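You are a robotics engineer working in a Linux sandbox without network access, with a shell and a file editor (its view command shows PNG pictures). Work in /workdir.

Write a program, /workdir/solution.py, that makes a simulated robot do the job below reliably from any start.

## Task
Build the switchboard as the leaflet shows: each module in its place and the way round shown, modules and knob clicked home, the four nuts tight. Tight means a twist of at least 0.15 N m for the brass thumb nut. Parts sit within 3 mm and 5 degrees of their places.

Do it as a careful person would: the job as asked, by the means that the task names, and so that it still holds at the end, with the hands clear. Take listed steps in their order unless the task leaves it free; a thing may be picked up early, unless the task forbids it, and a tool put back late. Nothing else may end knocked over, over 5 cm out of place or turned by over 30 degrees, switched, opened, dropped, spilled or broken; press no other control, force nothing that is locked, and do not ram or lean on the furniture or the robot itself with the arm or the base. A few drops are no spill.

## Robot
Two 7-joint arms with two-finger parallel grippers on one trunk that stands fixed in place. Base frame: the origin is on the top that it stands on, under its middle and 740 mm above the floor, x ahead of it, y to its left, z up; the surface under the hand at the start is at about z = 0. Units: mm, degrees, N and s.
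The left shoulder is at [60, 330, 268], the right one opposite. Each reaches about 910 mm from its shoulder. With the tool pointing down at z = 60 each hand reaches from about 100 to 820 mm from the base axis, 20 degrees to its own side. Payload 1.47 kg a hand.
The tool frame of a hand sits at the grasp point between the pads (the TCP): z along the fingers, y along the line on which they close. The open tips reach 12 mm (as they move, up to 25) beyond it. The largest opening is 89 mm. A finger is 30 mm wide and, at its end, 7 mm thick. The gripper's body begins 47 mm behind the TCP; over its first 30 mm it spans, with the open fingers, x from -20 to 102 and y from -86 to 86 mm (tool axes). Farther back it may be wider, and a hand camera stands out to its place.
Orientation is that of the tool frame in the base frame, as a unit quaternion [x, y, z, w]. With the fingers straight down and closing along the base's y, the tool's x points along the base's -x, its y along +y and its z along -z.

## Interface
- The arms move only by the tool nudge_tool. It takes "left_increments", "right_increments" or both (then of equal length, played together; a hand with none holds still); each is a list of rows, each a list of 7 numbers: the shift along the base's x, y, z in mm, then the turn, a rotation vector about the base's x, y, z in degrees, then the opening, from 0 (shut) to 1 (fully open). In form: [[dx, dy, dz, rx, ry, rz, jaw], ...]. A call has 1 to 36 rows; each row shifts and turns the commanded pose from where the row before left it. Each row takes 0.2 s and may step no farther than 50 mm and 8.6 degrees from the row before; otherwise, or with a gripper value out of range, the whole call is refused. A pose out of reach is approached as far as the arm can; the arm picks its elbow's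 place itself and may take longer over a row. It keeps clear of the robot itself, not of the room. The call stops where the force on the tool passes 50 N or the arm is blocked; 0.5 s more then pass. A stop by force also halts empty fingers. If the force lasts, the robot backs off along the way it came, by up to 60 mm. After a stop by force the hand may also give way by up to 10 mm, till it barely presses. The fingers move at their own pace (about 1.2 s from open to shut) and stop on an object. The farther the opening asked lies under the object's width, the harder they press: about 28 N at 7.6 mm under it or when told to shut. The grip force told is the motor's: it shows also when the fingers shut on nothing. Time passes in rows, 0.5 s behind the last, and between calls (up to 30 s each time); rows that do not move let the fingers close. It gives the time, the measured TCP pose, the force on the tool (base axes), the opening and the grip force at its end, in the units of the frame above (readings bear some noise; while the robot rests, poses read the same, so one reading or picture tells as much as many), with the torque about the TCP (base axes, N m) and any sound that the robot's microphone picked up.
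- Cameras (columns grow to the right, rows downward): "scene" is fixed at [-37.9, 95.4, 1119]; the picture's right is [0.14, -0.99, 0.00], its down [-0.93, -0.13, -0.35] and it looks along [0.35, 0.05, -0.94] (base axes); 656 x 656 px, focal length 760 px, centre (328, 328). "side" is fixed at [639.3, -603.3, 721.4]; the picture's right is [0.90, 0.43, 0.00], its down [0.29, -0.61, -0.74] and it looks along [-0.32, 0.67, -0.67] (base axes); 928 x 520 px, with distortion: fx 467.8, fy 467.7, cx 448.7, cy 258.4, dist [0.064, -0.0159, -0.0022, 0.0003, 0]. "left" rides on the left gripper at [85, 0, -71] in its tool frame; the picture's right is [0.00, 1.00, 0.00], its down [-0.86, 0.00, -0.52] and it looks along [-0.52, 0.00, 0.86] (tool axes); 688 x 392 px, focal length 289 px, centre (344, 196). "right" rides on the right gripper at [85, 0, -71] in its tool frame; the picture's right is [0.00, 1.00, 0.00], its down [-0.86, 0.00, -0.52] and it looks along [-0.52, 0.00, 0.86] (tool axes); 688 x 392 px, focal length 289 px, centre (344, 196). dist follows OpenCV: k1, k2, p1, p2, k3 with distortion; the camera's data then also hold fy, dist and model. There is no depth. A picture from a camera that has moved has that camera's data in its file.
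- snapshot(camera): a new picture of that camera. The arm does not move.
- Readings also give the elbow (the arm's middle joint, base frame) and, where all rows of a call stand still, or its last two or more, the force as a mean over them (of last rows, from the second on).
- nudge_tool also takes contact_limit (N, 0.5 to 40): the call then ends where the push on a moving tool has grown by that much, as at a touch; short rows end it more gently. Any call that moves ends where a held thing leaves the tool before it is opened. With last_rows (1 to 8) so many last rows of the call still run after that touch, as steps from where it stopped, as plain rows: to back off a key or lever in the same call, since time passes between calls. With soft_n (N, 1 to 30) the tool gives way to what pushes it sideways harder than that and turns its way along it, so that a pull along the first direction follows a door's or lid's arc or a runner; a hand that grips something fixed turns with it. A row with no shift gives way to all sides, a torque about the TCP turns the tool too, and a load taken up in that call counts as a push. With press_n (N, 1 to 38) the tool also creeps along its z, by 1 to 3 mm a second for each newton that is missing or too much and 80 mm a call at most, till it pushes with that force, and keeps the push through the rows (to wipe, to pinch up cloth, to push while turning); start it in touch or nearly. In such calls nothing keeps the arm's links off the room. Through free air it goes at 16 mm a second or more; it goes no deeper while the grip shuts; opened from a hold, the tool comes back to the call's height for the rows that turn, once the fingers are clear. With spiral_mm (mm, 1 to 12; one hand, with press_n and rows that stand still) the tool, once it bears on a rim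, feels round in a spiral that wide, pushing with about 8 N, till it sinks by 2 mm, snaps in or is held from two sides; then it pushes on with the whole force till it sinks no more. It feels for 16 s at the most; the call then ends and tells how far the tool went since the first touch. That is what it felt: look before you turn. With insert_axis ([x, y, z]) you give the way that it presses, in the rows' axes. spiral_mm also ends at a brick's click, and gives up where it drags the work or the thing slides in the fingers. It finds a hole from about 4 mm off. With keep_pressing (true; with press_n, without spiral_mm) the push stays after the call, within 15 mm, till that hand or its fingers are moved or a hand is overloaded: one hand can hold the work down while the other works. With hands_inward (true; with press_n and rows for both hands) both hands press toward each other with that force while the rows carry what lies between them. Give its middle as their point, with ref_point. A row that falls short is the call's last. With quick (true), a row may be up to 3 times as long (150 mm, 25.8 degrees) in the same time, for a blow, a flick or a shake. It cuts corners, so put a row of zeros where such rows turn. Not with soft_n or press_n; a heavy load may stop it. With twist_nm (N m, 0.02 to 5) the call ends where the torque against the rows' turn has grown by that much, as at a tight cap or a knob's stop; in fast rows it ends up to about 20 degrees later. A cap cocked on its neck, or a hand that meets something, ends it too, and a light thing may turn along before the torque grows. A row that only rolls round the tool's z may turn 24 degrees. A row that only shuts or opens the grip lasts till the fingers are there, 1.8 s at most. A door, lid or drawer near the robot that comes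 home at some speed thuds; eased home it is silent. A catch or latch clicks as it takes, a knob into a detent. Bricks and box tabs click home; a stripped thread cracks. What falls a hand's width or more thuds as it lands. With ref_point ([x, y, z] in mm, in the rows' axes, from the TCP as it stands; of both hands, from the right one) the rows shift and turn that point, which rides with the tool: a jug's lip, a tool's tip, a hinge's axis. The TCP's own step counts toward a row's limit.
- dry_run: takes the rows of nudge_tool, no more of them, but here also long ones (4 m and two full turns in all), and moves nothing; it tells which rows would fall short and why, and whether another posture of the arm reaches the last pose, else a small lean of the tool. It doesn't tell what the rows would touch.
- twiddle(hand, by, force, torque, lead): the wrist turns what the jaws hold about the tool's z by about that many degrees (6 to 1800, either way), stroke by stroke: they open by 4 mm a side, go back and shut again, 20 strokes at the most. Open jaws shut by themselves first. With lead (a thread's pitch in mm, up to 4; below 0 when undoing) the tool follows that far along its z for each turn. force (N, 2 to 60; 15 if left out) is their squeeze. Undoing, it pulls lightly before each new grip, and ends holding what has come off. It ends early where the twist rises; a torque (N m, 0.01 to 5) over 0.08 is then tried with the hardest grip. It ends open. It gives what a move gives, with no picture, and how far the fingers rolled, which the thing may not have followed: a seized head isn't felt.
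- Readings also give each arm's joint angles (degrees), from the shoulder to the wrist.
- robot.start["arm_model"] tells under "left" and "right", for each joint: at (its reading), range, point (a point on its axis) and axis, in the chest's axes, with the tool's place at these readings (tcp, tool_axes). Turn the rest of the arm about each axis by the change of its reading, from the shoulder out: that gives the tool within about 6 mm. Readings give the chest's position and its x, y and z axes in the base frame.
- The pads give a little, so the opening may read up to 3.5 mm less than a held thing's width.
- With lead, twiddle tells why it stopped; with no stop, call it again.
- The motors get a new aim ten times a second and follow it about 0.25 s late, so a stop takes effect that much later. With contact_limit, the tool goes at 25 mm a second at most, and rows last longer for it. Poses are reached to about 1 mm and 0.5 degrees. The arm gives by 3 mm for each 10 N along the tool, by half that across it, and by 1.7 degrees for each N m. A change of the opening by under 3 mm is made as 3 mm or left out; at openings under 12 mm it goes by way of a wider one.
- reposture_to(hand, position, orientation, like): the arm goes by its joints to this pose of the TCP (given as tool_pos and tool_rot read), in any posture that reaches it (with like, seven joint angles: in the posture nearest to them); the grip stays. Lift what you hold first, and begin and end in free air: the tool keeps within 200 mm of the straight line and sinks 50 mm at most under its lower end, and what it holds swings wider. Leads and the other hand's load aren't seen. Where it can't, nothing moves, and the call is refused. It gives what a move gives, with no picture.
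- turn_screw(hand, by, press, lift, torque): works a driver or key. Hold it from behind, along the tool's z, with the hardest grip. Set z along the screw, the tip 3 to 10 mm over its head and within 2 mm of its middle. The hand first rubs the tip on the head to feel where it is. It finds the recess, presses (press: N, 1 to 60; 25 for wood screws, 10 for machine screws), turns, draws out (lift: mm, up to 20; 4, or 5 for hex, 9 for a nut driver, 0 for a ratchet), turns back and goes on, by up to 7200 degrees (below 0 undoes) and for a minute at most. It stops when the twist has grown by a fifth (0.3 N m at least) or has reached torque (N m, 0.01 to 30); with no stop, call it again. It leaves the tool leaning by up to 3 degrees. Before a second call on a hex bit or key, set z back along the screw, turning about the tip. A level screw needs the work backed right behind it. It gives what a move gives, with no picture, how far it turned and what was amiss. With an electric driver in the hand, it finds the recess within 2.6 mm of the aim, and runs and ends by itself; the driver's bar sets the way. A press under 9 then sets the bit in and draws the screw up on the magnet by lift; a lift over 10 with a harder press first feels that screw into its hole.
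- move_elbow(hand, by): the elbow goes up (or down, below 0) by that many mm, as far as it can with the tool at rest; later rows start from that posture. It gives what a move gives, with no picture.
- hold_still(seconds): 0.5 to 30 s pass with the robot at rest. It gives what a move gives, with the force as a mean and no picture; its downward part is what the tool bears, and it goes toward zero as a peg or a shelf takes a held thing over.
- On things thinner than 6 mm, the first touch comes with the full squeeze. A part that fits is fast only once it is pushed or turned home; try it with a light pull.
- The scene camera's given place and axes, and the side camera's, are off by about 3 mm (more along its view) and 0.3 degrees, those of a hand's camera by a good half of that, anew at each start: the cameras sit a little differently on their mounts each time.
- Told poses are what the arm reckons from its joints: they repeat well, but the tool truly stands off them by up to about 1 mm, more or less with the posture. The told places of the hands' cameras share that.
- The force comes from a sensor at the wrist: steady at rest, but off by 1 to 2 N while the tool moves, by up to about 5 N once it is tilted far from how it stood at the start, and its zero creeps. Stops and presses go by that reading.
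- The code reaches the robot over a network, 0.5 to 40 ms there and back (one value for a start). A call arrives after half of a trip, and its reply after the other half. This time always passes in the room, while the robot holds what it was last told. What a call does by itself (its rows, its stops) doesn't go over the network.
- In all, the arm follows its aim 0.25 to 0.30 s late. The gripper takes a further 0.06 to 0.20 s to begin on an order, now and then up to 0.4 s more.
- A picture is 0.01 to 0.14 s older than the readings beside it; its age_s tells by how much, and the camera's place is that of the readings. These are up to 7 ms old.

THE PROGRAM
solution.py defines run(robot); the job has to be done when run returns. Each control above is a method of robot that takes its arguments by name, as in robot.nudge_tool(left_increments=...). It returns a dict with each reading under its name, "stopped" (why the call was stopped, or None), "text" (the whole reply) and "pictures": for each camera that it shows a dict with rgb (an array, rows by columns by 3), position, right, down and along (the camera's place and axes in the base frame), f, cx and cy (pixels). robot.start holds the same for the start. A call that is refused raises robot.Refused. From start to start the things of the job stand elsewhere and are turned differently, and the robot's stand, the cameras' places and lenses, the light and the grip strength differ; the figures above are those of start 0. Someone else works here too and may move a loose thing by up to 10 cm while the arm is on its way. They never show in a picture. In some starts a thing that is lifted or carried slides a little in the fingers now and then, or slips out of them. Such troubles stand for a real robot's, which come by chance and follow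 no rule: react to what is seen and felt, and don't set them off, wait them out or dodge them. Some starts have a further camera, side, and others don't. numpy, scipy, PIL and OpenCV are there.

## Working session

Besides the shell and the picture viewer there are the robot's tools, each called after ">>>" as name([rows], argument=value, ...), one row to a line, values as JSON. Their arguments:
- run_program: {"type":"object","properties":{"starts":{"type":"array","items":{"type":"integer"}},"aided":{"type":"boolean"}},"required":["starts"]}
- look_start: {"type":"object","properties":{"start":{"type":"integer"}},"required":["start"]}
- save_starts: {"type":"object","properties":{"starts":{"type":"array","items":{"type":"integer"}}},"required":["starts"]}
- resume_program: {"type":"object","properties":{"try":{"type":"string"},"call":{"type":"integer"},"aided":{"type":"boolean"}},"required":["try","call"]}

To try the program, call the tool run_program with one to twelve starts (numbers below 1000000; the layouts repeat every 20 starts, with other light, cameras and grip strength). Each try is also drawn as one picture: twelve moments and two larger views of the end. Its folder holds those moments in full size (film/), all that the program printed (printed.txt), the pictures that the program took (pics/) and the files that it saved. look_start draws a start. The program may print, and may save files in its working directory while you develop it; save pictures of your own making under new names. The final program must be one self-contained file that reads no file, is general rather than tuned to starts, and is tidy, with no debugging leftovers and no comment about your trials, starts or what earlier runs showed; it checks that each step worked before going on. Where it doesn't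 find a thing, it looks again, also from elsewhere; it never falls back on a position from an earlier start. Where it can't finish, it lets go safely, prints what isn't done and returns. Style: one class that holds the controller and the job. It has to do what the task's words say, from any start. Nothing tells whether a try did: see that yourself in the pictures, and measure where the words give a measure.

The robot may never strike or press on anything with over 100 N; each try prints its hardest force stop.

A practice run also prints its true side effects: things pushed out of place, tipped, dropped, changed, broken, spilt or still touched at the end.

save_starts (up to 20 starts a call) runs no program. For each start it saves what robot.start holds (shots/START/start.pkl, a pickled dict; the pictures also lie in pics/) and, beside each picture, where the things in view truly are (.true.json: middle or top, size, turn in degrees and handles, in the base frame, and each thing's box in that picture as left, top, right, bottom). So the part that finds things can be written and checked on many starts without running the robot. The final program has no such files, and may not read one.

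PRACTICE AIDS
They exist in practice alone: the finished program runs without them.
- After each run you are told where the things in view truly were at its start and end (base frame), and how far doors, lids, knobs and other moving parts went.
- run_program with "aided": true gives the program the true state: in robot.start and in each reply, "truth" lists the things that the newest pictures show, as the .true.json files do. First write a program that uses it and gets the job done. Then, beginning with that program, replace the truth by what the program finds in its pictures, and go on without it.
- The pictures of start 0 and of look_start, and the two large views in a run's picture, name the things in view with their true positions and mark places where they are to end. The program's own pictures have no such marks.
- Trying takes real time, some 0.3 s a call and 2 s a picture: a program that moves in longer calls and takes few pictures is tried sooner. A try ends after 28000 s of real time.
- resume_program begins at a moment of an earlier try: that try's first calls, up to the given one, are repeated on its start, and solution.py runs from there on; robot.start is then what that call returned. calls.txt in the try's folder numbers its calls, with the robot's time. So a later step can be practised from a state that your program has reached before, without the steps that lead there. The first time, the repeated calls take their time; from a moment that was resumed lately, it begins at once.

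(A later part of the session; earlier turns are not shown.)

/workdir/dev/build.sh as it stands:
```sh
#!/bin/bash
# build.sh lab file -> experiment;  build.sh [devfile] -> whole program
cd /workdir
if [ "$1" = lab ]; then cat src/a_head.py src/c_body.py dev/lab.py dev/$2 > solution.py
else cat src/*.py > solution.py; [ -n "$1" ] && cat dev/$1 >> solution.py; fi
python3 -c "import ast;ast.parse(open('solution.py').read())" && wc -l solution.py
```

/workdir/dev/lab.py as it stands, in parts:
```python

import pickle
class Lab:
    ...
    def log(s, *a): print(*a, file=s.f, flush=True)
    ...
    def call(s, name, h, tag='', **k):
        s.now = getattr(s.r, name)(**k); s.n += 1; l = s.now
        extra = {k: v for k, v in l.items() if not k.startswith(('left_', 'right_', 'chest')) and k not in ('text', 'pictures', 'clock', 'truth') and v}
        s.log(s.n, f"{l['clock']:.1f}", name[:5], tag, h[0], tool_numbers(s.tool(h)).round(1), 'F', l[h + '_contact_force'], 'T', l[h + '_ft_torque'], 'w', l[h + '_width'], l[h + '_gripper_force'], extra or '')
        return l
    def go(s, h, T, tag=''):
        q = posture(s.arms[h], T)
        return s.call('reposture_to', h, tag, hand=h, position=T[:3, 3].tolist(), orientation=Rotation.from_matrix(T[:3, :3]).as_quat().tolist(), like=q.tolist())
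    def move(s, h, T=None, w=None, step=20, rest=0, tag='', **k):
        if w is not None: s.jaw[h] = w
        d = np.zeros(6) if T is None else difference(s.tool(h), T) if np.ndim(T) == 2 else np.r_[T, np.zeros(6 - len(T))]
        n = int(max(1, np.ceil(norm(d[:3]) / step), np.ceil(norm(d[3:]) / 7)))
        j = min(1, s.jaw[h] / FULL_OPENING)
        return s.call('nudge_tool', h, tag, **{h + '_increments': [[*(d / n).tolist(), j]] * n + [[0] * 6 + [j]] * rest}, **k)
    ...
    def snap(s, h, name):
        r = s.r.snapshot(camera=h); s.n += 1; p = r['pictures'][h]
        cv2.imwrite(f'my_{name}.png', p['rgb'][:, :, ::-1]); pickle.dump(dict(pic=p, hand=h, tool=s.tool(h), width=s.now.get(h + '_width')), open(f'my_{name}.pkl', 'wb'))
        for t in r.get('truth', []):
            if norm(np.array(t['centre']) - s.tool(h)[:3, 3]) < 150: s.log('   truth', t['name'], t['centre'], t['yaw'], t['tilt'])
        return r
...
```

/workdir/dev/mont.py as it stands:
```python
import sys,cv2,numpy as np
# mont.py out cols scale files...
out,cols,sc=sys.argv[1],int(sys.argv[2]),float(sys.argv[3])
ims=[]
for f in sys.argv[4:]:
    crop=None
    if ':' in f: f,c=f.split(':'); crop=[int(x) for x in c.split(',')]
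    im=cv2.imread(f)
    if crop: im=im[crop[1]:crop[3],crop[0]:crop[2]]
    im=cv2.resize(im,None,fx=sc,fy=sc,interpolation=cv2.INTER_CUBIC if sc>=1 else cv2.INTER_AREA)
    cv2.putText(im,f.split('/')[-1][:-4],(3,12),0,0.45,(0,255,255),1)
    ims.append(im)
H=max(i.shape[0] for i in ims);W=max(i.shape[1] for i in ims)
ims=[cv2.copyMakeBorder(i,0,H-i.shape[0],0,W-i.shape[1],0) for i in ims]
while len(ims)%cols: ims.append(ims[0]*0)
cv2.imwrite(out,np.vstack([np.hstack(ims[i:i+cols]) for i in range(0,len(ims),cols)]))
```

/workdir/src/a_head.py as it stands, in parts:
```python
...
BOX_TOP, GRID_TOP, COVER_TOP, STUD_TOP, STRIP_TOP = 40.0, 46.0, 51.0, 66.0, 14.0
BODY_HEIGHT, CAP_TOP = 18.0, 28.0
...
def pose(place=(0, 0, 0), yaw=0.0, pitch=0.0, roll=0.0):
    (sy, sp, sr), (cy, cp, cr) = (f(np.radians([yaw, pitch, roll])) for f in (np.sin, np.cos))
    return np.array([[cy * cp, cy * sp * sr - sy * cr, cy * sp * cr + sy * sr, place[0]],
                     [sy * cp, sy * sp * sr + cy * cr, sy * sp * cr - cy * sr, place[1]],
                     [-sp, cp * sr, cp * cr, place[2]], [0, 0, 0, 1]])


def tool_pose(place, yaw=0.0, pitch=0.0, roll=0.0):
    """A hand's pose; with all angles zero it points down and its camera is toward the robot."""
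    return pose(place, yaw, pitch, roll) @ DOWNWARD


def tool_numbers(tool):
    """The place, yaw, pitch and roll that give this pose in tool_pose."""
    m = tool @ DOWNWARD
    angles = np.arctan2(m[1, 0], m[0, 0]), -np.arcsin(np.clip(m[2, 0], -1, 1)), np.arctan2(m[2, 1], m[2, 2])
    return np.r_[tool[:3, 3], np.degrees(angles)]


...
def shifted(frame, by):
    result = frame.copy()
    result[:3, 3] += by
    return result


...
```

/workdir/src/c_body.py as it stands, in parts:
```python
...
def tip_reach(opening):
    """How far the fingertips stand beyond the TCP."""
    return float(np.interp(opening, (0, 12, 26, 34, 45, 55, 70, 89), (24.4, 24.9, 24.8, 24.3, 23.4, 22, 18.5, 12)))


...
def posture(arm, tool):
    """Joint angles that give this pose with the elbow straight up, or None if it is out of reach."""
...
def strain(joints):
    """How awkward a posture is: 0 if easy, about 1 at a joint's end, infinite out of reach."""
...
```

```bash
cd /workdir && R=runs/008_start0; grep -v truth $R/log.txt; grep "truth.*grid" $R/log.txt; python3 dev/mont.py pics/a.png 2 1 $R/my_{hover,shut,held,over,over2,down}.png
```

```text
1 3.4 repos  r [ 3.497e+02 -3.303e+02  2.995e+02  1.800e+02  2.000e-01  0.000e+00] F [-0.3, 0.0, 0.1] T [0.01, -0.06, -0.01] w 88.8 0.1 
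[[0.0, 0.0], [0.8316215524420117, 0.8319982489316828]]
2 6.1 repos  l [ 2.844e+02  5.263e+02  1.150e+02 -9.510e+01 -2.000e-01  3.000e-01] F [0.2, 0.0, -0.4] T [0.0, 0.04, 0.01] w 88.8 0.0 
4 7.5 nudge  l [ 2.834e+02  5.263e+02  1.152e+02 -9.490e+01 -2.000e-01  3.000e-01] F [-0.1, 0.0, -0.3] T [0.0, -0.01, 0.01] w 52.0 0.0 {"left joints allow a turn about the tool's z of": [270.0, -180.0]}
5 8.9 nudge  l [ 2.846e+02  5.259e+02  5.020e+01 -9.490e+01  2.000e-01 -4.000e-01] F [-0.1, 0.4, 0.1] T [-0.05, -0.02, 0.0] w 52.0 0.2 {"left joints allow a turn about the tool's z of": [260.0, -140.0]}
6 9.7 nudge settle l [ 2.845e+02  5.260e+02  5.050e+01 -9.510e+01 -1.000e-01  3.000e-01] F [-0.1, -0.1, 0.1] T [0.01, -0.02, 0.01] w 52.0 0.0 {"left joints allow a turn about the tool's z of": [260.0, -140.0]}
7 10.4 nudge settle l [ 2.833e+02  5.259e+02  5.030e+01 -9.490e+01  1.000e-01 -3.000e-01] F [-0.2, -0.3, -0.1] T [0.05, -0.02, -0.01] w 52.0 0.2 {"left joints allow a turn about the tool's z of": [260.0, -140.0]}
8 11.2 nudge settle l [ 2.845e+02  5.261e+02  5.030e+01 -9.510e+01 -1.000e-01  3.000e-01] F [-0.4, -0.1, 0.0] T [0.01, -0.04, 0.0] w 52.0 0.1 {"left joints allow a turn about the tool's z of": [230.0, -140.0]}
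9 12.5 nudge  l [ 2.840e+02  5.263e+02  3.460e+01 -9.490e+01  2.000e-01 -3.000e-01] F [-0.3, -0.1, 0.0] T [0.02, -0.04, 0.0] w 52.0 0.0 {"left joints allow a turn about the tool's z of": [230.0, -140.0]}
10 13.9 nudge shut l [ 2.838e+02  5.262e+02  3.470e+01 -9.490e+01  2.000e-01 -3.000e-01] F [0.3, 0.1, 0.2] T [-0.11, 0.12, 0.01] w 34.8 27.7 {"left joints allow a turn about the tool's z of": [230.0, -140.0]}
11 15.2 nudge  l [ 2.839e+02  5.263e+02  3.470e+01 -9.490e+01  3.000e-01 -3.000e-01] F [-0.1, 0.4, -0.5] T [-0.04, -0.05, 0.0] w 34.8 27.5 {"left joints allow a turn about the tool's z of": [230.0, -140.0]}
13 17.5 nudge lift l [ 2.841e+02  5.256e+02  1.250e+02 -9.490e+01  2.000e-01 -4.000e-01] F [-0.2, 0.0, -2.6] T [0.01, -0.04, 0.0] w 34.8 27.5 {"left joints allow a turn about the tool's z of": [270.0, -180.0]}
15 19.7 repos  l [ 2.687e+02  2.408e+02  1.265e+02 -8.610e+01  0.000e+00 -2.000e-01] F [-0.1, 0.2, -2.4] T [-0.04, 0.0, 0.01] w 34.8 28.2 
17 20.7 nudge  l [ 2.691e+02  2.411e+02  9.130e+01 -8.610e+01  0.000e+00 -2.000e-01] F [0.2, 0.3, -2.6] T [-0.03, 0.05, 0.0] w 34.8 27.8 {"left joints allow a turn about the tool's z of": [340.0, -80.0]}
18 21.4 nudge settle l [ 2.689e+02  2.414e+02  9.280e+01 -8.550e+01  1.000e-01  4.000e-01] F [0.1, 0.1, -2.1] T [-0.01, 0.02, 0.0] w 34.8 27.3 {"left joints allow a turn about the tool's z of": [340.0, -80.0]}
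19 22.2 nudge settle l [ 2.691e+02  2.403e+02  9.180e+01 -8.610e+01  0.000e+00 -2.000e-01] F [-0.4, 0.3, -2.1] T [-0.05, -0.07, -0.01] w 34.8 28.1 {"left joints allow a turn about the tool's z of": [340.0, -90.0]}
20 23.0 nudge settle l [ 2.693e+02  2.417e+02  9.240e+01 -8.610e+01 -1.000e-01 -1.000e-01] F [-0.5, 0.1, -2.3] T [-0.01, -0.08, 0.0] w 34.8 28.0 {"left joints allow a turn about the tool's z of": [340.0, -90.0]}
22 27.2 nudge down l [ 2.696e+02  2.411e+02  6.050e+01 -8.620e+01  2.000e-01 -2.000e-01] F [-2.4, 0.2, 4.1] T [0.0, -0.09, -0.2] w 34.8 27.5 {"left joints allow a turn about the tool's z of": [340.0, -80.0]}
23 28.5 nudge  l [ 2.695e+02  2.412e+02  6.050e+01 -8.610e+01  1.000e-01 -2.000e-01] F [-1.2, 0.2, 1.9] T [0.32, -0.25, 0.17] w 34.8 28.1 {"left joints allow a turn about the tool's z of": [340.0, -80.0]}
clock: 28.5
left_tool_pos: [269.5, 241.2, 60.5]
left_tool_rot: [0.683, 0.731, -0.001, -0.002]
left_contact_force: [-1.2, 0.2, 1.9]
left_mean force: [-1.43, 0.08, 2.24]
left_ft_torque: [0.32, -0.25, 0.17]
left_width: 34.8
left_gripper_force: 28.1
left_joint angles: [22.2, -30.8, 1.0, 176.5, 0.9, 34.6, 116.2]
left_elbow: [-38.0, 368.9, 547.1]
right_tool_pos: [350.0, -330.1, 299.9]
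right_tool_rot: [1.0, 0.001, 0.002, 0.0]
right_contact_force: [-0.4, 0.0, -0.2]
right_mean force: [-0.44, 0.1, -0.16]
right_ft_torque: [0.0, -0.08, -0.01]
right_width: 88.8
right_gripper_force: 0.1
right_joint angles: [-0.3, -37.7, 0.2, 138.1, 0.1, 79.4, -0.2]
right_elbow: [-78.2, -329.2, 531.9]
left joints allow a turn about the tool's z of: [340.0, -80.0]
chest position: [0.0, 0.1, 268.0]
chest axes: [[1.0, 0.0, 0.0], [0.0, 1.0, 0.0], [0.0, 0.0, 1.0]]
   truth module grid [284.0, 526.0, 17.0] -95.0 0
   truth module grid [284.0, 526.0, 17.0] -95.0 0
   truth module grid [284.0, 525.0, 108.0] -95.0 0
   truth module grid [269.0, 240.0, 109.0] -86.0 0
   truth module grid [269.0, 241.0, 75.0] -86.0 0
   truth module grid [270.0, 240.0, 43.0] -86.0 0
```

View /workdir/pics/a.png

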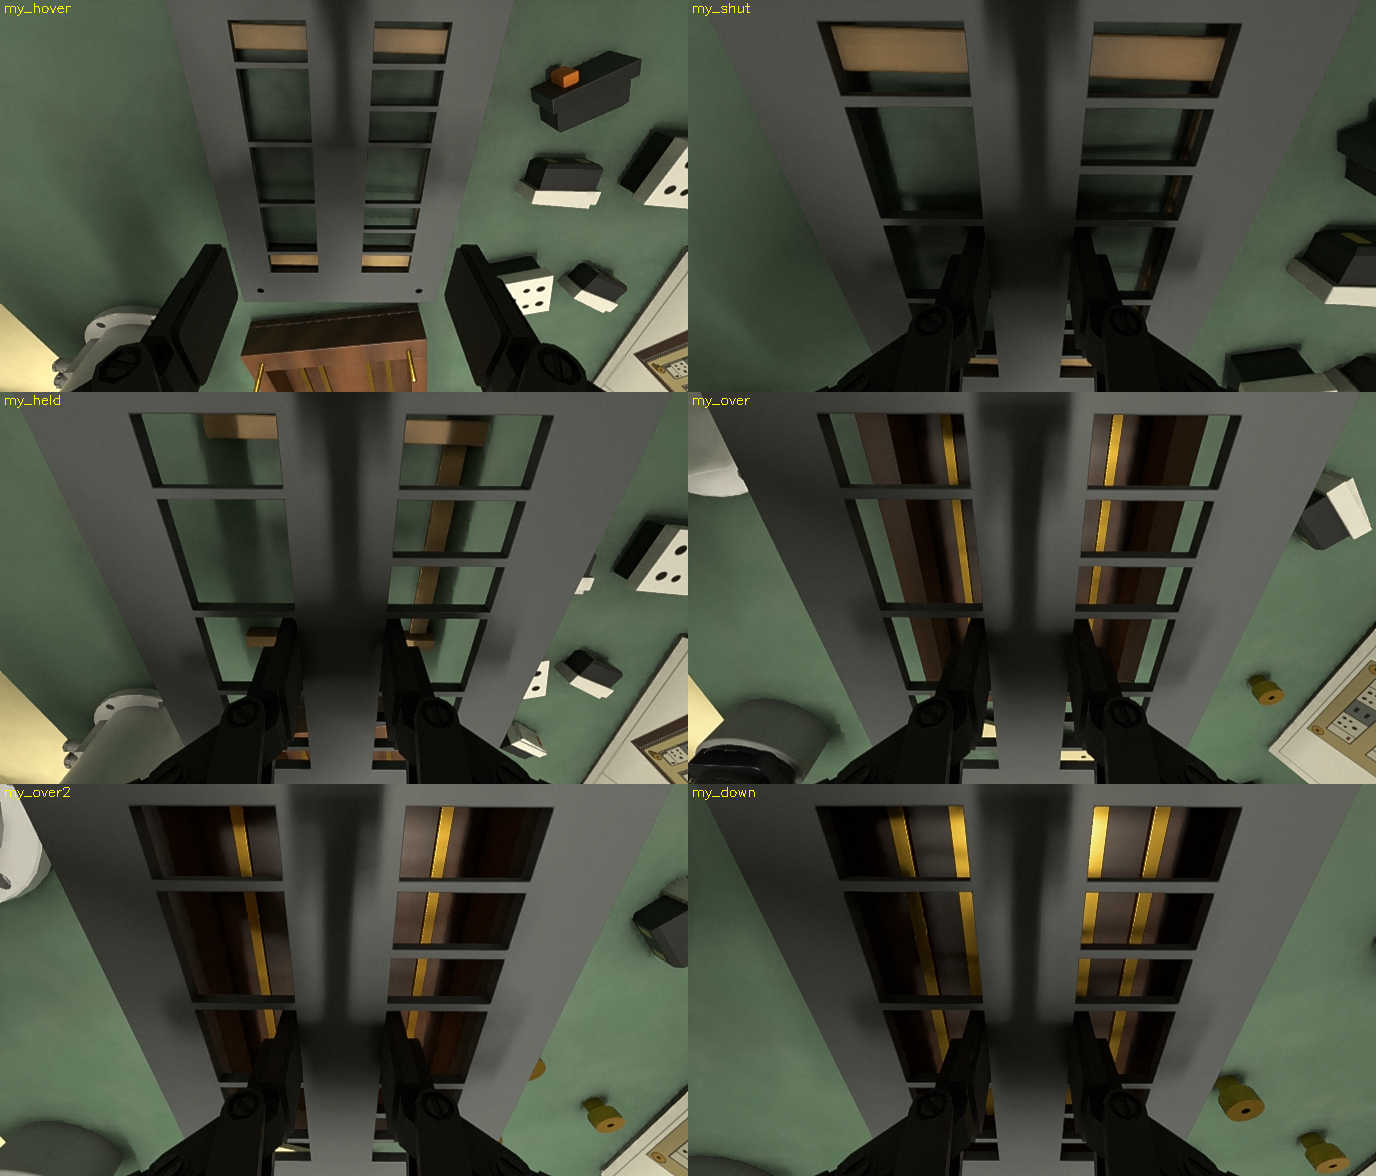

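```bash
cd /workdir && sed -i "s/and k not in ('text', 'pictures', 'clock', 'truth') and v/and k not in ('text', 'pictures', 'clock', 'truth') and 'allow' not in k and v/; s/^import pickle$/import pickle; np.set_printoptions(suppress=True, linewidth=200)/" dev/lab.py && cat >> dev/lab.py <<'E'
    def pick(s, h, T, w, shut, name=None):
        s.go(h, T @ pose((0, 0, -75))); s.move(h, w=w)
        if name: s.snap(h, name + '_hover')
        s.move(h, T @ pose((0, 0, -15))); s.move(h, T, step=5, contact_limit=8); s.move(h, w=shut, tag='shut'); s.move(h, [0, 0, 90], tag='lift')
        if name: s.snap(h, name + '_held')
def lying(x, y, yaw, zc=16): return pose((x, y, 8.72 + zc * .122), yaw, -83) @ pose((0, 0, -zc))
def side_grasp(a=4.5, b=-2):
    return pose((0, 0, 23)) @ tool_pose((0, 0, 0), 0, 60) @ pose((b, 0, a - tip_reach(44)))
def top_grasp(yaw, depth=7): return tool_pose((0, 0, CAP_TOP - depth + tip_reach(44)), yaw)
E
cat > dev/e6.py <<'E'

def insert(L, h, T, name, yaw):
    L.go(h, shifted(T, [0, 0, 55])); L.move(h, shifted(T, [0, 0, 22])); L.snap(h, name + '_over')
    L.move(h, shifted(T, [0, 0, 8]), step=2, contact_limit=6, tag='in')
    L.move(h, w=54, tag='open'); L.move(h, [0, 0, 25]); L.snap(h, name + '_loose'); L.move(h, w=24)
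    L.move(h, T, step=2, contact_limit=3, tag='touch'); L.snap(h, name + '_touch')
    for i in range(14):
        r = L.move(h, [0, 0, -1], rest=1, tag='push')
        if r[h + '_contact_force'][2] > 38: break
    L.move(h, [0, 0, 50]); L.snap(h, name + '_done')
def run(robot):
    L = Lab(robot); h = 'left'; box = pose((269, 241, 0), -86); board = box @ pose((0, 0, GRID_TOP - BODY_HEIGHT))
    L.move(h, w=50); L.move(h, [0, 0, 70])
    part = pose((426, 401, 0), 101); slot = board @ pose((-45, -37, 0))
    g = min([top_grasp(0), top_grasp(180)], key=lambda g: strain(posture(L.arms[h], part @ g)) + strain(posture(L.arms[h], slot @ g)))
    L.pick(h, part @ g, 62, 30, 'sock'); insert(L, h, slot @ g, 'sock', 0)
    part = lying(428, 643, -146); g = side_grasp(); L.log(tool_numbers(part @ g))
    L.move(h, [0, 0, 60]); L.pick(h, part @ g, 62, 30, 'rock')
    spot = pose((520, 640, 0), 180 + 33); T = spot @ g; L.log(tool_numbers(T), posture(L.arms[h], T))
    L.go(h, shifted(T, [0, 0, 70])); L.move(h, shifted(T, [0, 0, 8])); L.move(h, shifted(T, [0, 0, -3]), step=2, contact_limit=3, tag='stand'); L.snap(h, 'stand')
    L.move(h, w=60, tag='open'); L.move(h, [0, 0, 80]); L.snap(h, 'stood')
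    part = spot; slot = board @ pose((-33.75, 37, 0))
    g = min([top_grasp(0), top_grasp(180)], key=lambda g: strain(posture(L.arms[h], part @ g)) + strain(posture(L.arms[h], slot @ g)))
    L.pick(h, part @ g, 62, 30, 'rock2'); insert(L, h, slot @ g, 'rock2', 0)
    L.move(h, [0, 0, 1])
E
dev/build.sh lab e6.py
```

```text
282 solution.py
```

>>> resume_program(try="008_start0", call=23, aided=true)

```text
start 0: the program ran to its end; ended at 131 s after 87 calls; force stops 0; side effects: none; picture: runs/009_start0/film.png
truly, at the start (base frame, mm): wooden back box middle [269.0, 241.0, 33.0], turned -86.0 degrees; module grid middle [284.0, 526.0, 17.0], turned -95.0 degrees; cover plate middle [245.0, -85.0, 17.0], turned -109.0 degrees; rocker switch module middle [437.0, 503.0, 11.0], turned 84.0 degrees; five-pin socket module middle [426.0, 401.0, 14.0], turned 101.0 degrees; trip breaker module middle [431.0, 566.0, 11.0], turned -67.0 degrees; rocker switch module middle [499.0, 390.0, 11.0], turned 60.0 degrees; five-pin socket module middle [511.0, 509.0, 14.0], turned -101.0 degrees; rocker switch module middle [428.0, 643.0, 11.0], turned -146.0 degrees; rocker switch module middle [461.0, 284.0, 11.0], turned -127.0 degrees; fan regulator module middle [590.0, -103.0, 19.0], turned -49.0 degrees; pilot lamp module middle [536.0, -204.0, 11.0], turned -99.0 degrees; rocker switch module middle [428.0, -121.0, 11.0], turned 82.0 degrees; charging socket module middle [419.0, -215.0, 14.0], turned 113.0 degrees; rocker switch module middle [536.0, -289.0, 11.0], turned -98.0 degrees; regulator knob middle [449.0, -4.0, 8.0], turned -150.0 degrees
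truly, at the end (base frame, mm): wooden back box middle [269.0, 241.0, 33.0], turned -86.0 degrees; module grid middle [269.0, 241.0, 43.0], turned -86.0 degrees; cover plate middle [245.0, -85.0, 17.0], turned -109.0 degrees; rocker switch module middle [437.0, 503.0, 11.0], turned 84.0 degrees; five-pin socket module middle [229.0, 283.0, 42.0], turned -86.0 degrees; trip breaker module middle [431.0, 566.0, 11.0], turned -67.0 degrees; rocker switch module middle [499.0, 390.0, 11.0], turned 60.0 degrees; five-pin socket module middle [511.0, 509.0, 14.0], turned -101.0 degrees; rocker switch module middle [303.0, 277.0, 49.0], turned -86.0 degrees; rocker switch module middle [461.0, 284.0, 11.0], turned -127.0 degrees; fan regulator module middle [590.0, -103.0, 19.0], turned -49.0 degrees; pilot lamp module middle [536.0, -204.0, 11.0], turned -99.0 degrees; rocker switch module middle [428.0, -121.0, 11.0], turned 82.0 degrees; charging socket module middle [419.0, -215.0, 14.0], turned 113.0 degrees; rocker switch module middle [536.0, -289.0, 11.0], turned -98.0 degrees; regulator knob middle [449.0, -4.0, 8.0], turned -150.0 degrees
```

```bash
cd /workdir && R=runs/009_start0; grep -v truth $R/log.txt | cut -c1-170;  python3 dev/mont.py pics/a.png 3 1 $R/my_{sock_{held,over,loose},rock_{hover,held},stand,stood,rock2_{hover,over,loose,touch,done}}.png:120,60,570,392
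```

```text
1 30.1 nudge  l [269.5 241.4  60.4 -86.1   0.1  -0.2] F [0.0, 0.2, -0.7] T [-0.02, 0.0, 0.0] w 50.4 0.1 
2 31.5 nudge  l [268.9 242.  128.7 -86.   -0.    0. ] F [-0.2, 0.1, -0.5] T [-0.02, -0.03, 0.0] w 50.4 0.0 
3 36.2 repos  l [425.9 400.7 119.6 100.9  -0.    0. ] F [-0.2, 0.3, -0.4] T [-0.04, -0.02, -0.01] w 50.4 0.0 
4 37.2 nudge  l [425.9 400.7 119.5 100.9  -0.    0. ] F [-0.1, 0.1, -0.3] T [-0.02, -0.02, 0.0] w 62.4 0.1 
6 38.6 nudge  l [425.7 401.1  59.3 100.8  -0.    0.2] F [-0.2, 0.3, 0.0] T [-0.04, -0.03, 0.01] w 62.4 0.0 
7 39.8 nudge  l [426.  401.3  44.6 101.3  -0.    0.2] F [-0.3, -0.2, -0.3] T [0.03, -0.05, -0.01] w 62.4 0.1 
8 41.1 nudge shut l [426.1 401.3  44.8 101.3  -0.    0.2] F [-0.5, -0.1, 0.2] T [0.01, -0.1, 0.0] w 45.1 28.0 
9 42.7 nudge lift l [426.2 401.2 134.9 101.3  -0.1  -0.1] F [0.5, -0.1, -0.7] T [0.01, 0.06, 0.0] w 45.1 27.6 
11 47.4 repos  l [228.9 283.6 127.1 -85.9  -0.    0. ] F [0.1, 0.1, -0.2] T [-0.02, 0.0, 0.0] w 45.1 27.5 
12 48.5 nudge  l [229.3 283.7  95.  -85.9  -0.    0. ] F [-0.2, 0.3, -0.9] T [-0.04, -0.01, 0.01] w 45.1 28.1 
14 50.7 nudge in l [229.1 283.1  80.3 -86.3  -0.    0. ] F [0.2, 0.2, -1.0] T [0.02, -0.05, 0.01] w 45.1 27.8 
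15 51.9 nudge open l [229.1 283.1  80.2 -86.3  -0.    0. ] F [-0.2, -0.1, -0.5] T [0.01, -0.03, -0.01] w 54.0 0.1 
16 52.8 nudge  l [229.4 283.4 105.  -86.3  -0.    0.2] F [0.0, 0.4, -0.4] T [-0.07, 0.0, -0.01] w 54.0 0.0 
18 54.2 nudge  l [229.4 283.4 104.9 -86.3  -0.    0.2] F [-0.2, 0.6, -0.4] T [-0.1, -0.03, -0.01] w 24.0 0.1 
19 57.6 nudge touch l [229.3 283.3  82.2 -86.4  -0.    0.2] F [-0.6, -0.2, 0.8] T [0.02, -0.06, -0.01] w 24.0 0.1 {'stopped': "stopped in row 14 (left hand): the force on
21 58.6 nudge push l [229.5 283.2  82.2 -86.4  -0.    0.2] F [-1.0, 0.1, 3.1] T [-0.04, -0.03, -0.02] w 24.0 0.0 
22 59.6 nudge push l [229.4 283.2  82.1 -86.3  -0.    0.2] F [-0.9, 0.3, 5.3] T [-0.01, -0.07, -0.01] w 24.0 0.1 
23 60.6 nudge push l [229.7 283.2  82.1 -85.9  -0.    0. ] F [-1.9, 0.8, 8.4] T [-0.05, -0.03, -0.05] w 24.0 0.8 
24 61.5 nudge push l [229.8 283.2  82.  -85.9   0.   -0.2] F [-3.0, 1.1, 11.3] T [-0.05, 0.01, -0.05] w 24.4 0.8 
25 62.5 nudge push l [229.9 283.1  82.1 -85.9   0.   -0.2] F [-4.7, 1.2, 14.3] T [-0.04, 0.06, -0.08] w 24.8 1.8 
26 64.2 nudge push l [231.5 283.1  82.2 -85.9   0.1  -0.1] F [-1.6, 0.6, 15.3] T [0.0, 0.0, -0.01] w 19.9 1.5 
27 65.7 nudge push l [231.4 283.3  82.2 -86.   -0.2   0.2] F [-2.1, 0.6, 18.4] T [0.03, 0.11, 0.05] w 19.9 0.3 
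28 66.6 nudge push l [231.7 283.4  82.1 -85.8  -0.3  -0. ] F [-2.4, 0.4, 21.6] T [0.0, 0.16, -0.04] w 20.4 1.8 
29 67.6 nudge push l [231.8 283.3  82.  -85.8  -0.3  -0. ] F [-3.6, 2.0, 24.9] T [0.02, 0.21, -0.02] w 20.8 2.6 
30 68.5 nudge push l [231.6 283.4  81.1 -85.8  -0.1  -0.1] F [-4.3, 1.8, 26.3] T [0.18, 0.24, -0.05] w 20.8 2.4 {'heard': 'snap'}
31 69.5 nudge push l [231.7 283.4  81.1 -85.8  -0.1  -0.1] F [-4.8, 1.3, 28.6] T [0.14, 0.26, -0.02] w 21.1 3.3 
32 70.5 nudge push l [231.8 283.4  81.1 -85.8  -0.1  -0.2] F [-5.4, 1.7, 31.6] T [0.16, 0.33, -0.03] w 21.1 4.2 
33 71.4 nudge push l [232.  283.4  81.  -85.9  -0.2  -0.2] F [-6.2, 1.8, 34.7] T [0.19, 0.36, -0.05] w 21.6 4.7 
34 72.4 nudge push l [232.1 283.4  81.  -85.8  -0.1  -0.2] F [-7.1, 2.1, 38.0] T [0.17, 0.42, -0.05] w 22.1 5.6 
35 73.3 nudge  l [228.5 283.2 110.8 -85.9  -0.    0. ] F [-0.3, 0.4, 0.1] T [-0.06, -0.06, 0.0] w 24.0 0.1 {'stopped': 'stopped in row 3 (left hand): the held thing left 
[ 438.38253544  650.00310858   29.77940342 -146.          -23.            0.        ]
37 74.5 nudge  l [228.2 283.2 170.6 -86.   -0.    0. ] F [0.0, 0.2, -0.4] T [-0.03, 0.0, 0.0] w 24.0 0.0 
38 78.3 repos  l [ 462.5  666.7   98.8 -146.   -23.    -0.2] F [-0.3, -0.1, -0.2] T [0.0, -0.02, 0.0] w 24.0 0.1 
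39 79.7 nudge  l [ 462.9  666.5   98.7 -146.2  -22.8   -0.2] F [-0.1, 0.2, -0.3] T [-0.04, 0.0, 0.01] w 61.9 0.0 
41 80.9 nudge  l [ 442.8  653.1   43.3 -145.8  -23.2    0.4] F [0.6, 0.0, 0.0] T [0.0, 0.08, -0.02] w 61.9 0.1 
42 82.0 nudge  l [ 438.7  650.5   30.2 -146.1  -23.    -0.1] F [-0.3, -0.2, -0.1] T [0.03, -0.03, 0.0] w 61.9 0.0 
43 83.4 nudge shut l [ 438.6  650.4   30.1 -146.2  -22.8   -0.2] F [-0.1, 0.1, 0.2] T [0.01, -0.04, 0.0] w 44.9 28.1 
44 84.9 nudge lift l [ 438.3  650.   119.6 -146.1  -23.    -0.1] F [-0.5, 0.1, -0.2] T [-0.01, -0.05, 0.02] w 44.9 28.0 
[ 505.37464474  630.50218324   30.75885828 -147.           60.            0.        ] [-34.82057829  45.20540028  -0.00000869 140.91935183  -1.72393345 -66.11528949  -0.2
46 88.4 repos  l [ 505.1  630.4  100.8 -147.4   59.9   -0.4] F [0.0, 0.2, -0.6] T [0.02, -0.07, -0.01] w 44.9 28.1 
47 89.8 nudge  l [ 506.   630.5   38.3 -146.9   60.3    0.3] F [-0.4, 0.3, -0.2] T [-0.02, -0.05, -0.05] w 44.9 27.4 
48 91.7 nudge stand l [ 506.   630.3   31.5 -146.9   59.9   -0.2] F [-0.1, 0.0, 0.5] T [0.01, -0.08, 0.0] w 44.9 28.1 {'stopped': "stopped in row 6 (left hand): the force
50 92.9 nudge open l [ 506.   630.3   31.4 -146.9   59.9   -0.2] F [-0.2, -0.1, -0.1] T [0.02, -0.04, 0.01] w 60.0 0.1 
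51 94.2 nudge  l [ 505.   630.1  110.5 -146.9   59.8   -0.3] F [-0.3, -0.6, -0.2] T [0.05, -0.06, 0.04] w 60.0 0.1 
53 97.1 repos  l [ 519.8  639.9  120.1 -146.9    0.2    0.1] F [0.0, 0.1, -0.1] T [-0.01, 0.0, -0.01] w 60.0 0.0 
54 98.4 nudge  l [ 519.7  639.8  119.1 -147.     0.2    0.1] F [0.0, 0.0, -0.2] T [0.01, 0.01, -0.01] w 62.8 0.2 
56 99.6 nudge  l [ 520.1  639.9   59.6 -147.    -0.3   -0.2] F [-0.8, 0.4, 0.1] T [-0.05, -0.12, 0.0] w 62.8 0.1 
57 101.0 nudge  l [ 520.3  640.3   44.3 -147.     0.2    0.1] F [-0.1, -0.2, 0.0] T [0.03, -0.02, -0.01] w 62.8 0.1 
58 102.4 nudge shut l [ 520.2  640.3   44.3 -146.9    0.2    0.1] F [-0.2, -0.1, 0.1] T [0.02, -0.01, -0.01] w 44.9 28.3 
59 103.9 nudge lift l [ 520.   640.   134.6 -147.     0.2    0.1] F [-0.1, 0.3, -0.2] T [-0.05, -0.01, 0.0] w 44.9 27.7 
61 106.8 repos  l [303.7 277.5 127.2 -86.1  -0.1  -0.1] F [-0.1, 0.1, -0.6] T [-0.03, 0.0, 0.0] w 44.9 27.5 
62 107.8 nudge  l [303.2 277.4  94.6 -86.1   0.   -0.2] F [-0.3, 0.7, -0.3] T [-0.1, -0.04, -0.01] w 44.9 27.6 
64 110.1 nudge in l [303.9 277.   84.3 -85.9  -0.    0.2] F [-0.4, 0.3, 0.5] T [-0.03, -0.02, -0.01] w 44.9 28.0 {'stopped': "stopped in row 8 (left hand): the force on t
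65 111.1 nudge open l [303.9 277.   84.2 -85.9  -0.    0.2] F [-0.2, 0.2, -0.2] T [-0.03, -0.03, -0.01] w 54.0 0.1 
66 112.0 nudge  l [303.2 277.1 110.3 -85.9  -0.1   0.2] F [0.0, 0.4, 0.1] T [-0.06, 0.01, -0.01] w 54.0 0.0 
68 113.5 nudge  l [303.2 277.1 110.  -85.9  -0.    0.2] F [-0.1, 0.4, -0.2] T [-0.05, -0.02, -0.01] w 24.0 0.1 
69 115.8 nudge touch l [303.9 277.3  95.6 -85.9  -0.    0.2] F [-0.3, 0.3, 0.4] T [-0.05, -0.07, 0.0] w 24.0 0.2 {'stopped': "stopped in row 9 (left hand): the force on t
71 116.8 nudge push l [304.  277.3  95.5 -85.9  -0.1   0.2] F [-0.9, 0.3, 2.7] T [-0.02, -0.07, 0.0] w 24.0 0.3 
72 117.8 nudge push l [303.9 277.1  95.4 -85.9  -0.    0.3] F [-0.6, 0.9, 4.7] T [0.0, -0.07, 0.0] w 24.0 0.3 
73 118.8 nudge push l [304.  276.9  95.1 -85.9  -0.    0.3] F [-0.9, 1.3, 5.7] T [0.02, -0.07, 0.01] w 24.0 0.1 
74 119.7 nudge push l [304.1 276.9  94.8 -85.9  -0.    0.3] F [-1.3, 1.4, 6.5] T [0.03, -0.07, 0.0] w 24.0 0.1 
75 120.7 nudge push l [304.4 276.9  94.  -85.9  -0.    0.3] F [-1.5, 1.7, 8.0] T [0.05, 0.01, 0.0] w 24.0 0.3 
76 121.6 nudge push l [304.3 276.7  91.5 -85.9  -0.    0.3] F [0.0, 1.3, 3.8] T [0.04, -0.03, 0.0] w 24.0 0.1 
77 122.6 nudge push l [304.3 276.7  91.3 -85.8   0.1   0.3] F [-0.3, 1.7, 4.5] T [0.06, -0.04, -0.01] w 24.0 0.3 
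78 123.5 nudge push l [304.1 276.7  90.4 -85.8  -0.    0.3] F [-0.3, 1.6, 4.8] T [0.04, -0.05, 0.0] w 24.0 0.5 
79 124.5 nudge push l [304.4 276.7  89.4 -85.8   0.1   0.3] F [-0.8, 1.8, 5.2] T [0.02, -0.06, 0.0] w 24.0 0.1 
80 125.5 nudge push l [304.5 276.7  89.3 -85.8  -0.    0.3] F [-1.6, 1.9, 6.8] T [0.02, -0.06, 0.0] w 24.0 0.5 
81 126.4 nudge push l [304.7 276.9  88.6 -85.8   0.1   0.2] F [-2.3, 1.9, 8.7] T [0.04, 0.0, 0.01] w 24.0 0.4 
82 127.4 nudge push l [304.9 276.8  88.1 -85.8   0.1   0.2] F [-3.5, 1.9, 11.3] T [0.09, 0.03, 0.01] w 24.4 1.6 
83 128.3 nudge push l [305.  276.8  88.4 -85.9  -0.1   0.1] F [-4.4, -0.1, 12.0] T [-0.01, 0.04, -0.01] w 24.4 1.1 
84 129.3 nudge push l [304.9 276.5  88.1 -85.8  -0.    0.2] F [-3.6, 2.2, 13.5] T [0.1, 0.05, 0.01] w 24.4 1.2 
85 130.5 nudge  l [303.3 276.8 132.4 -85.8  -0.2   0.3] F [-0.1, 0.1, 0.1] T [-0.02, 0.0, 0.0] w 24.0 0.1 
87 131.3 nudge  l [303.3 276.9 133.3 -85.8  -0.    0.2] F [-0.5, 0.1, -0.2] T [-0.02, -0.07, 0.0] w 24.0 0.0 
```

View /workdir/pics/a.png

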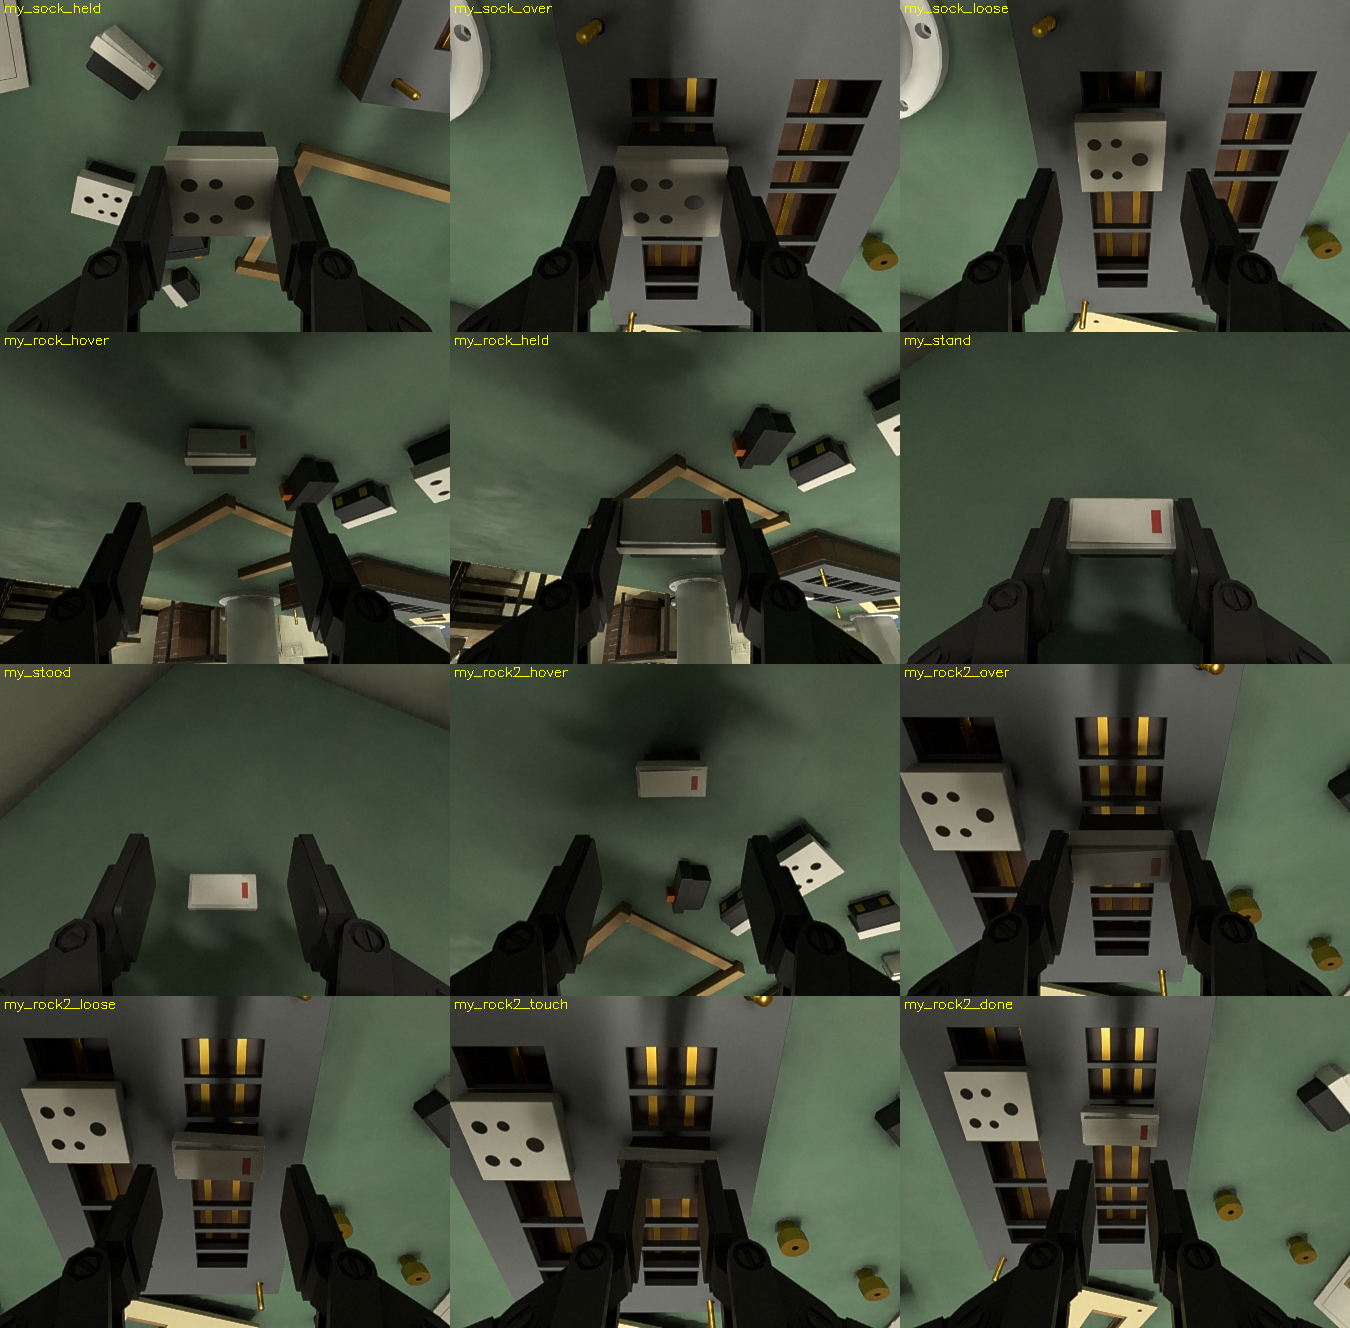

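```bash
cd /workdir && sed -n '1,3p;22,26p;83,90p' runs/009_start0/calls.txt; grep -n "truth rocker.* \[30" runs/009_start0/log.txt; grep "stopped" runs/009_start0/log.txt | cut -d'{' -f2; cat > dev/e7.py <<'E'

def run(robot):
    L = Lab(robot); h = 'left'
    L.move(h, [0, 0, -4])
    for i in range(30):
        r = L.move(h, [0, 0, -1], rest=1, tag='push')
        if r[h + '_contact_force'][2] > 38: break
        if i in (8, 14): L.snap(h, f'p{i}')
    L.snap(h, 'end')
E
dev/build.sh lab e7.py; python3 dev/mont.py pics/a.png 2 3 runs/009_start0/my_rock2_{over,loose,touch,done}.png:240,140,450,290
```

```text
1 3.4 s reposture_to
2 6.1 s reposture_to
3 6.2 s snapshot
22 27.2 s nudge_tool
23 28.5 s nudge_tool
24 30.1 s nudge_tool
25 31.5 s nudge_tool
26 36.2 s reposture_to
83 104.0 s snapshot
84 106.8 s reposture_to
85 107.8 s nudge_tool
86 107.8 s snapshot
87 110.1 s nudge_tool
88 111.1 s nudge_tool
89 112.0 s nudge_tool
90 112.1 s snapshot
85:   truth rocker switch module [303.0, 277.0, 66.0] -86.0 0
92:   truth rocker switch module [302.0, 277.0, 58.0] -86.0 6
98:   truth rocker switch module [303.0, 277.0, 56.0] -86.0 5
117:   truth rocker switch module [303.0, 277.0, 49.0] -86.0 5
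'stopped': "stopped in row 14 (left hand): the force on the tool changed by as much as was asked; the commanded pose now lies on the row's line, as far along as the tool got", 'stopped in row 14 (left hand)': "the force on the tool changed by as much as was asked; the commanded pose now lies on the row's line, as far along as the tool got"}
'stopped': 'stopped in row 3 (left hand): the held thing left the tool; the commanded pose is now the measured one', 'stopped in row 3 (left hand)': 'the held thing left the tool; the commanded pose is now the measured one'}
'stopped': "stopped in row 6 (left hand): the force on the tool changed by as much as was asked; the commanded pose now lies on the row's line, as far along as the tool got", 'stopped in row 6 (left hand)': "the force on the tool changed by as much as was asked; the commanded pose now lies on the row's line, as far along as the tool got"}
'stopped': "stopped in row 8 (left hand): the force on the tool changed by as much as was asked; the commanded pose now lies on the row's line, as far along as the tool got", 'stopped in row 8 (left hand)': "the force on the tool changed by as much as was asked; the commanded pose now lies on the row's line, as far along as the tool got"}
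'stopped': "stopped in row 9 (left hand): the force on the tool changed by as much as was asked; the commanded pose now lies on the row's line, as far along as the tool got", 'stopped in row 9 (left hand)': "the force on the tool changed by as much as was asked; the commanded pose now lies on the row's line, as far along as the tool got"}
266 solution.py
```

View /workdir/pics/a.png

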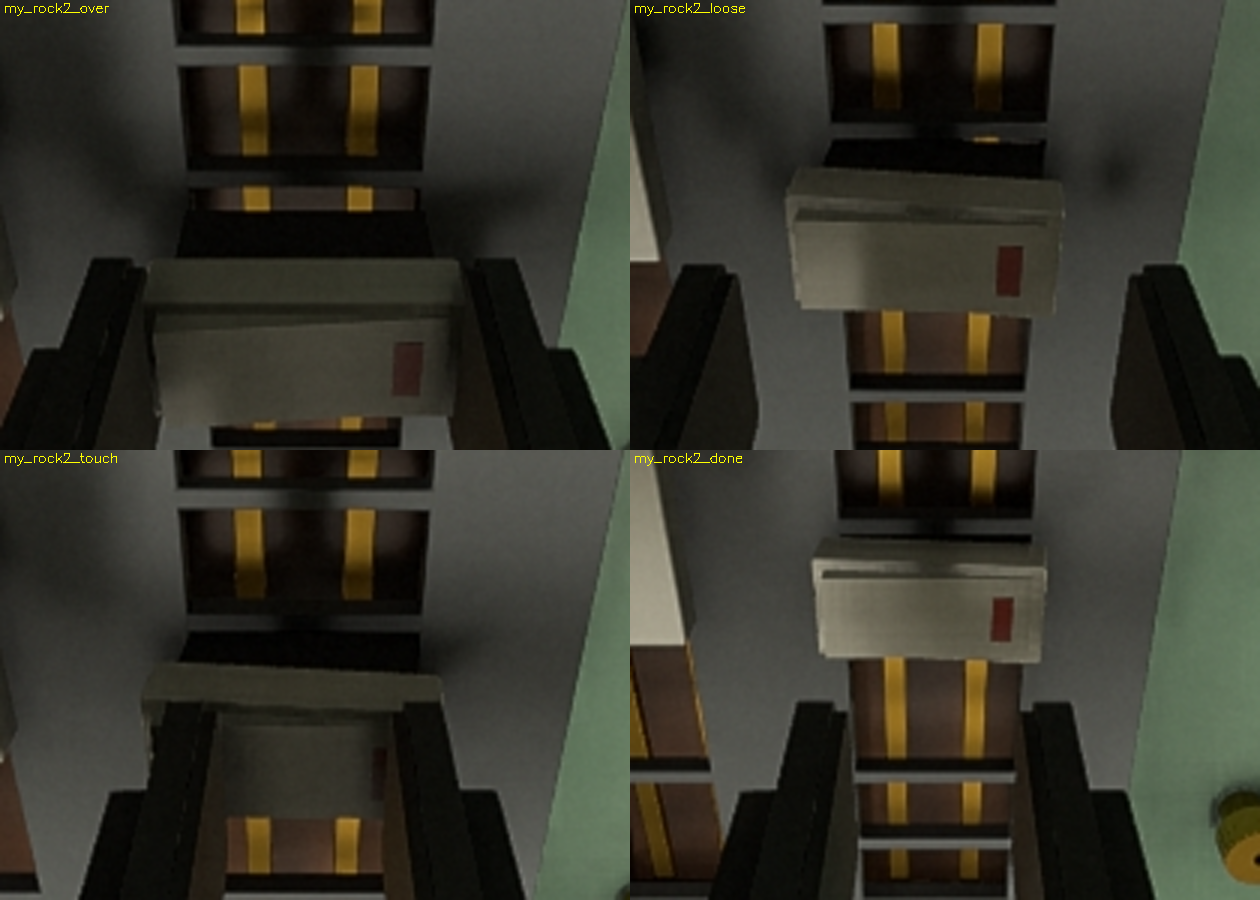

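>>> resume_program(try="009_start0", call=85, aided=true)

```text
start 0: the program ran to its end; ended at 137 s after 34 calls; force stops 0; side effects: board switch is still touched; picture: runs/010_start0/film.png
truly, at the start (base frame, mm): wooden back box middle [269.0, 241.0, 33.0], turned -86.0 degrees; module grid middle [284.0, 526.0, 17.0], turned -95.0 degrees; cover plate middle [245.0, -85.0, 17.0], turned -109.0 degrees; rocker switch module middle [437.0, 503.0, 11.0], turned 84.0 degrees; five-pin socket module middle [426.0, 401.0, 14.0], turned 101.0 degrees; trip breaker module middle [431.0, 566.0, 11.0], turned -67.0 degrees; rocker switch module middle [499.0, 390.0, 11.0], turned 60.0 degrees; five-pin socket module middle [511.0, 509.0, 14.0], turned -101.0 degrees; rocker switch module middle [428.0, 643.0, 11.0], turned -146.0 degrees; rocker switch module middle [461.0, 284.0, 11.0], turned -127.0 degrees; fan regulator module middle [590.0, -103.0, 19.0], turned -49.0 degrees; pilot lamp module middle [536.0, -204.0, 11.0], turned -99.0 degrees; rocker switch module middle [428.0, -121.0, 11.0], turned 82.0 degrees; charging socket module middle [419.0, -215.0, 14.0], turned 113.0 degrees; rocker switch module middle [536.0, -289.0, 11.0], turned -98.0 degrees; regulator knob middle [449.0, -4.0, 8.0], turned -150.0 degrees
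truly, at the end (base frame, mm): wooden back box middle [269.0, 241.0, 33.0], turned -86.0 degrees; module grid middle [270.0, 242.0, 43.0], turned -86.0 degrees; cover plate middle [245.0, -85.0, 17.0], turned -109.0 degrees; rocker switch module middle [437.0, 503.0, 11.0], turned 84.0 degrees; five-pin socket module middle [230.0, 284.0, 42.0], turned -86.0 degrees; trip breaker module middle [431.0, 566.0, 11.0], turned -67.0 degrees; rocker switch module middle [499.0, 390.0, 11.0], turned 60.0 degrees; five-pin socket module middle [511.0, 509.0, 14.0], turned -101.0 degrees; rocker switch module middle [305.0, 278.0, 44.0], turned -86.0 degrees; rocker switch module middle [461.0, 284.0, 11.0], turned -127.0 degrees; fan regulator module middle [590.0, -103.0, 19.0], turned -49.0 degrees; pilot lamp module middle [536.0, -204.0, 11.0], turned -99.0 degrees; rocker switch module middle [428.0, -121.0, 11.0], turned 82.0 degrees; charging socket module middle [419.0, -215.0, 14.0], turned 113.0 degrees; rocker switch module middle [536.0, -289.0, 11.0], turned -98.0 degrees; regulator knob middle [449.0, -4.0, 8.0], turned -150.0 degrees
```

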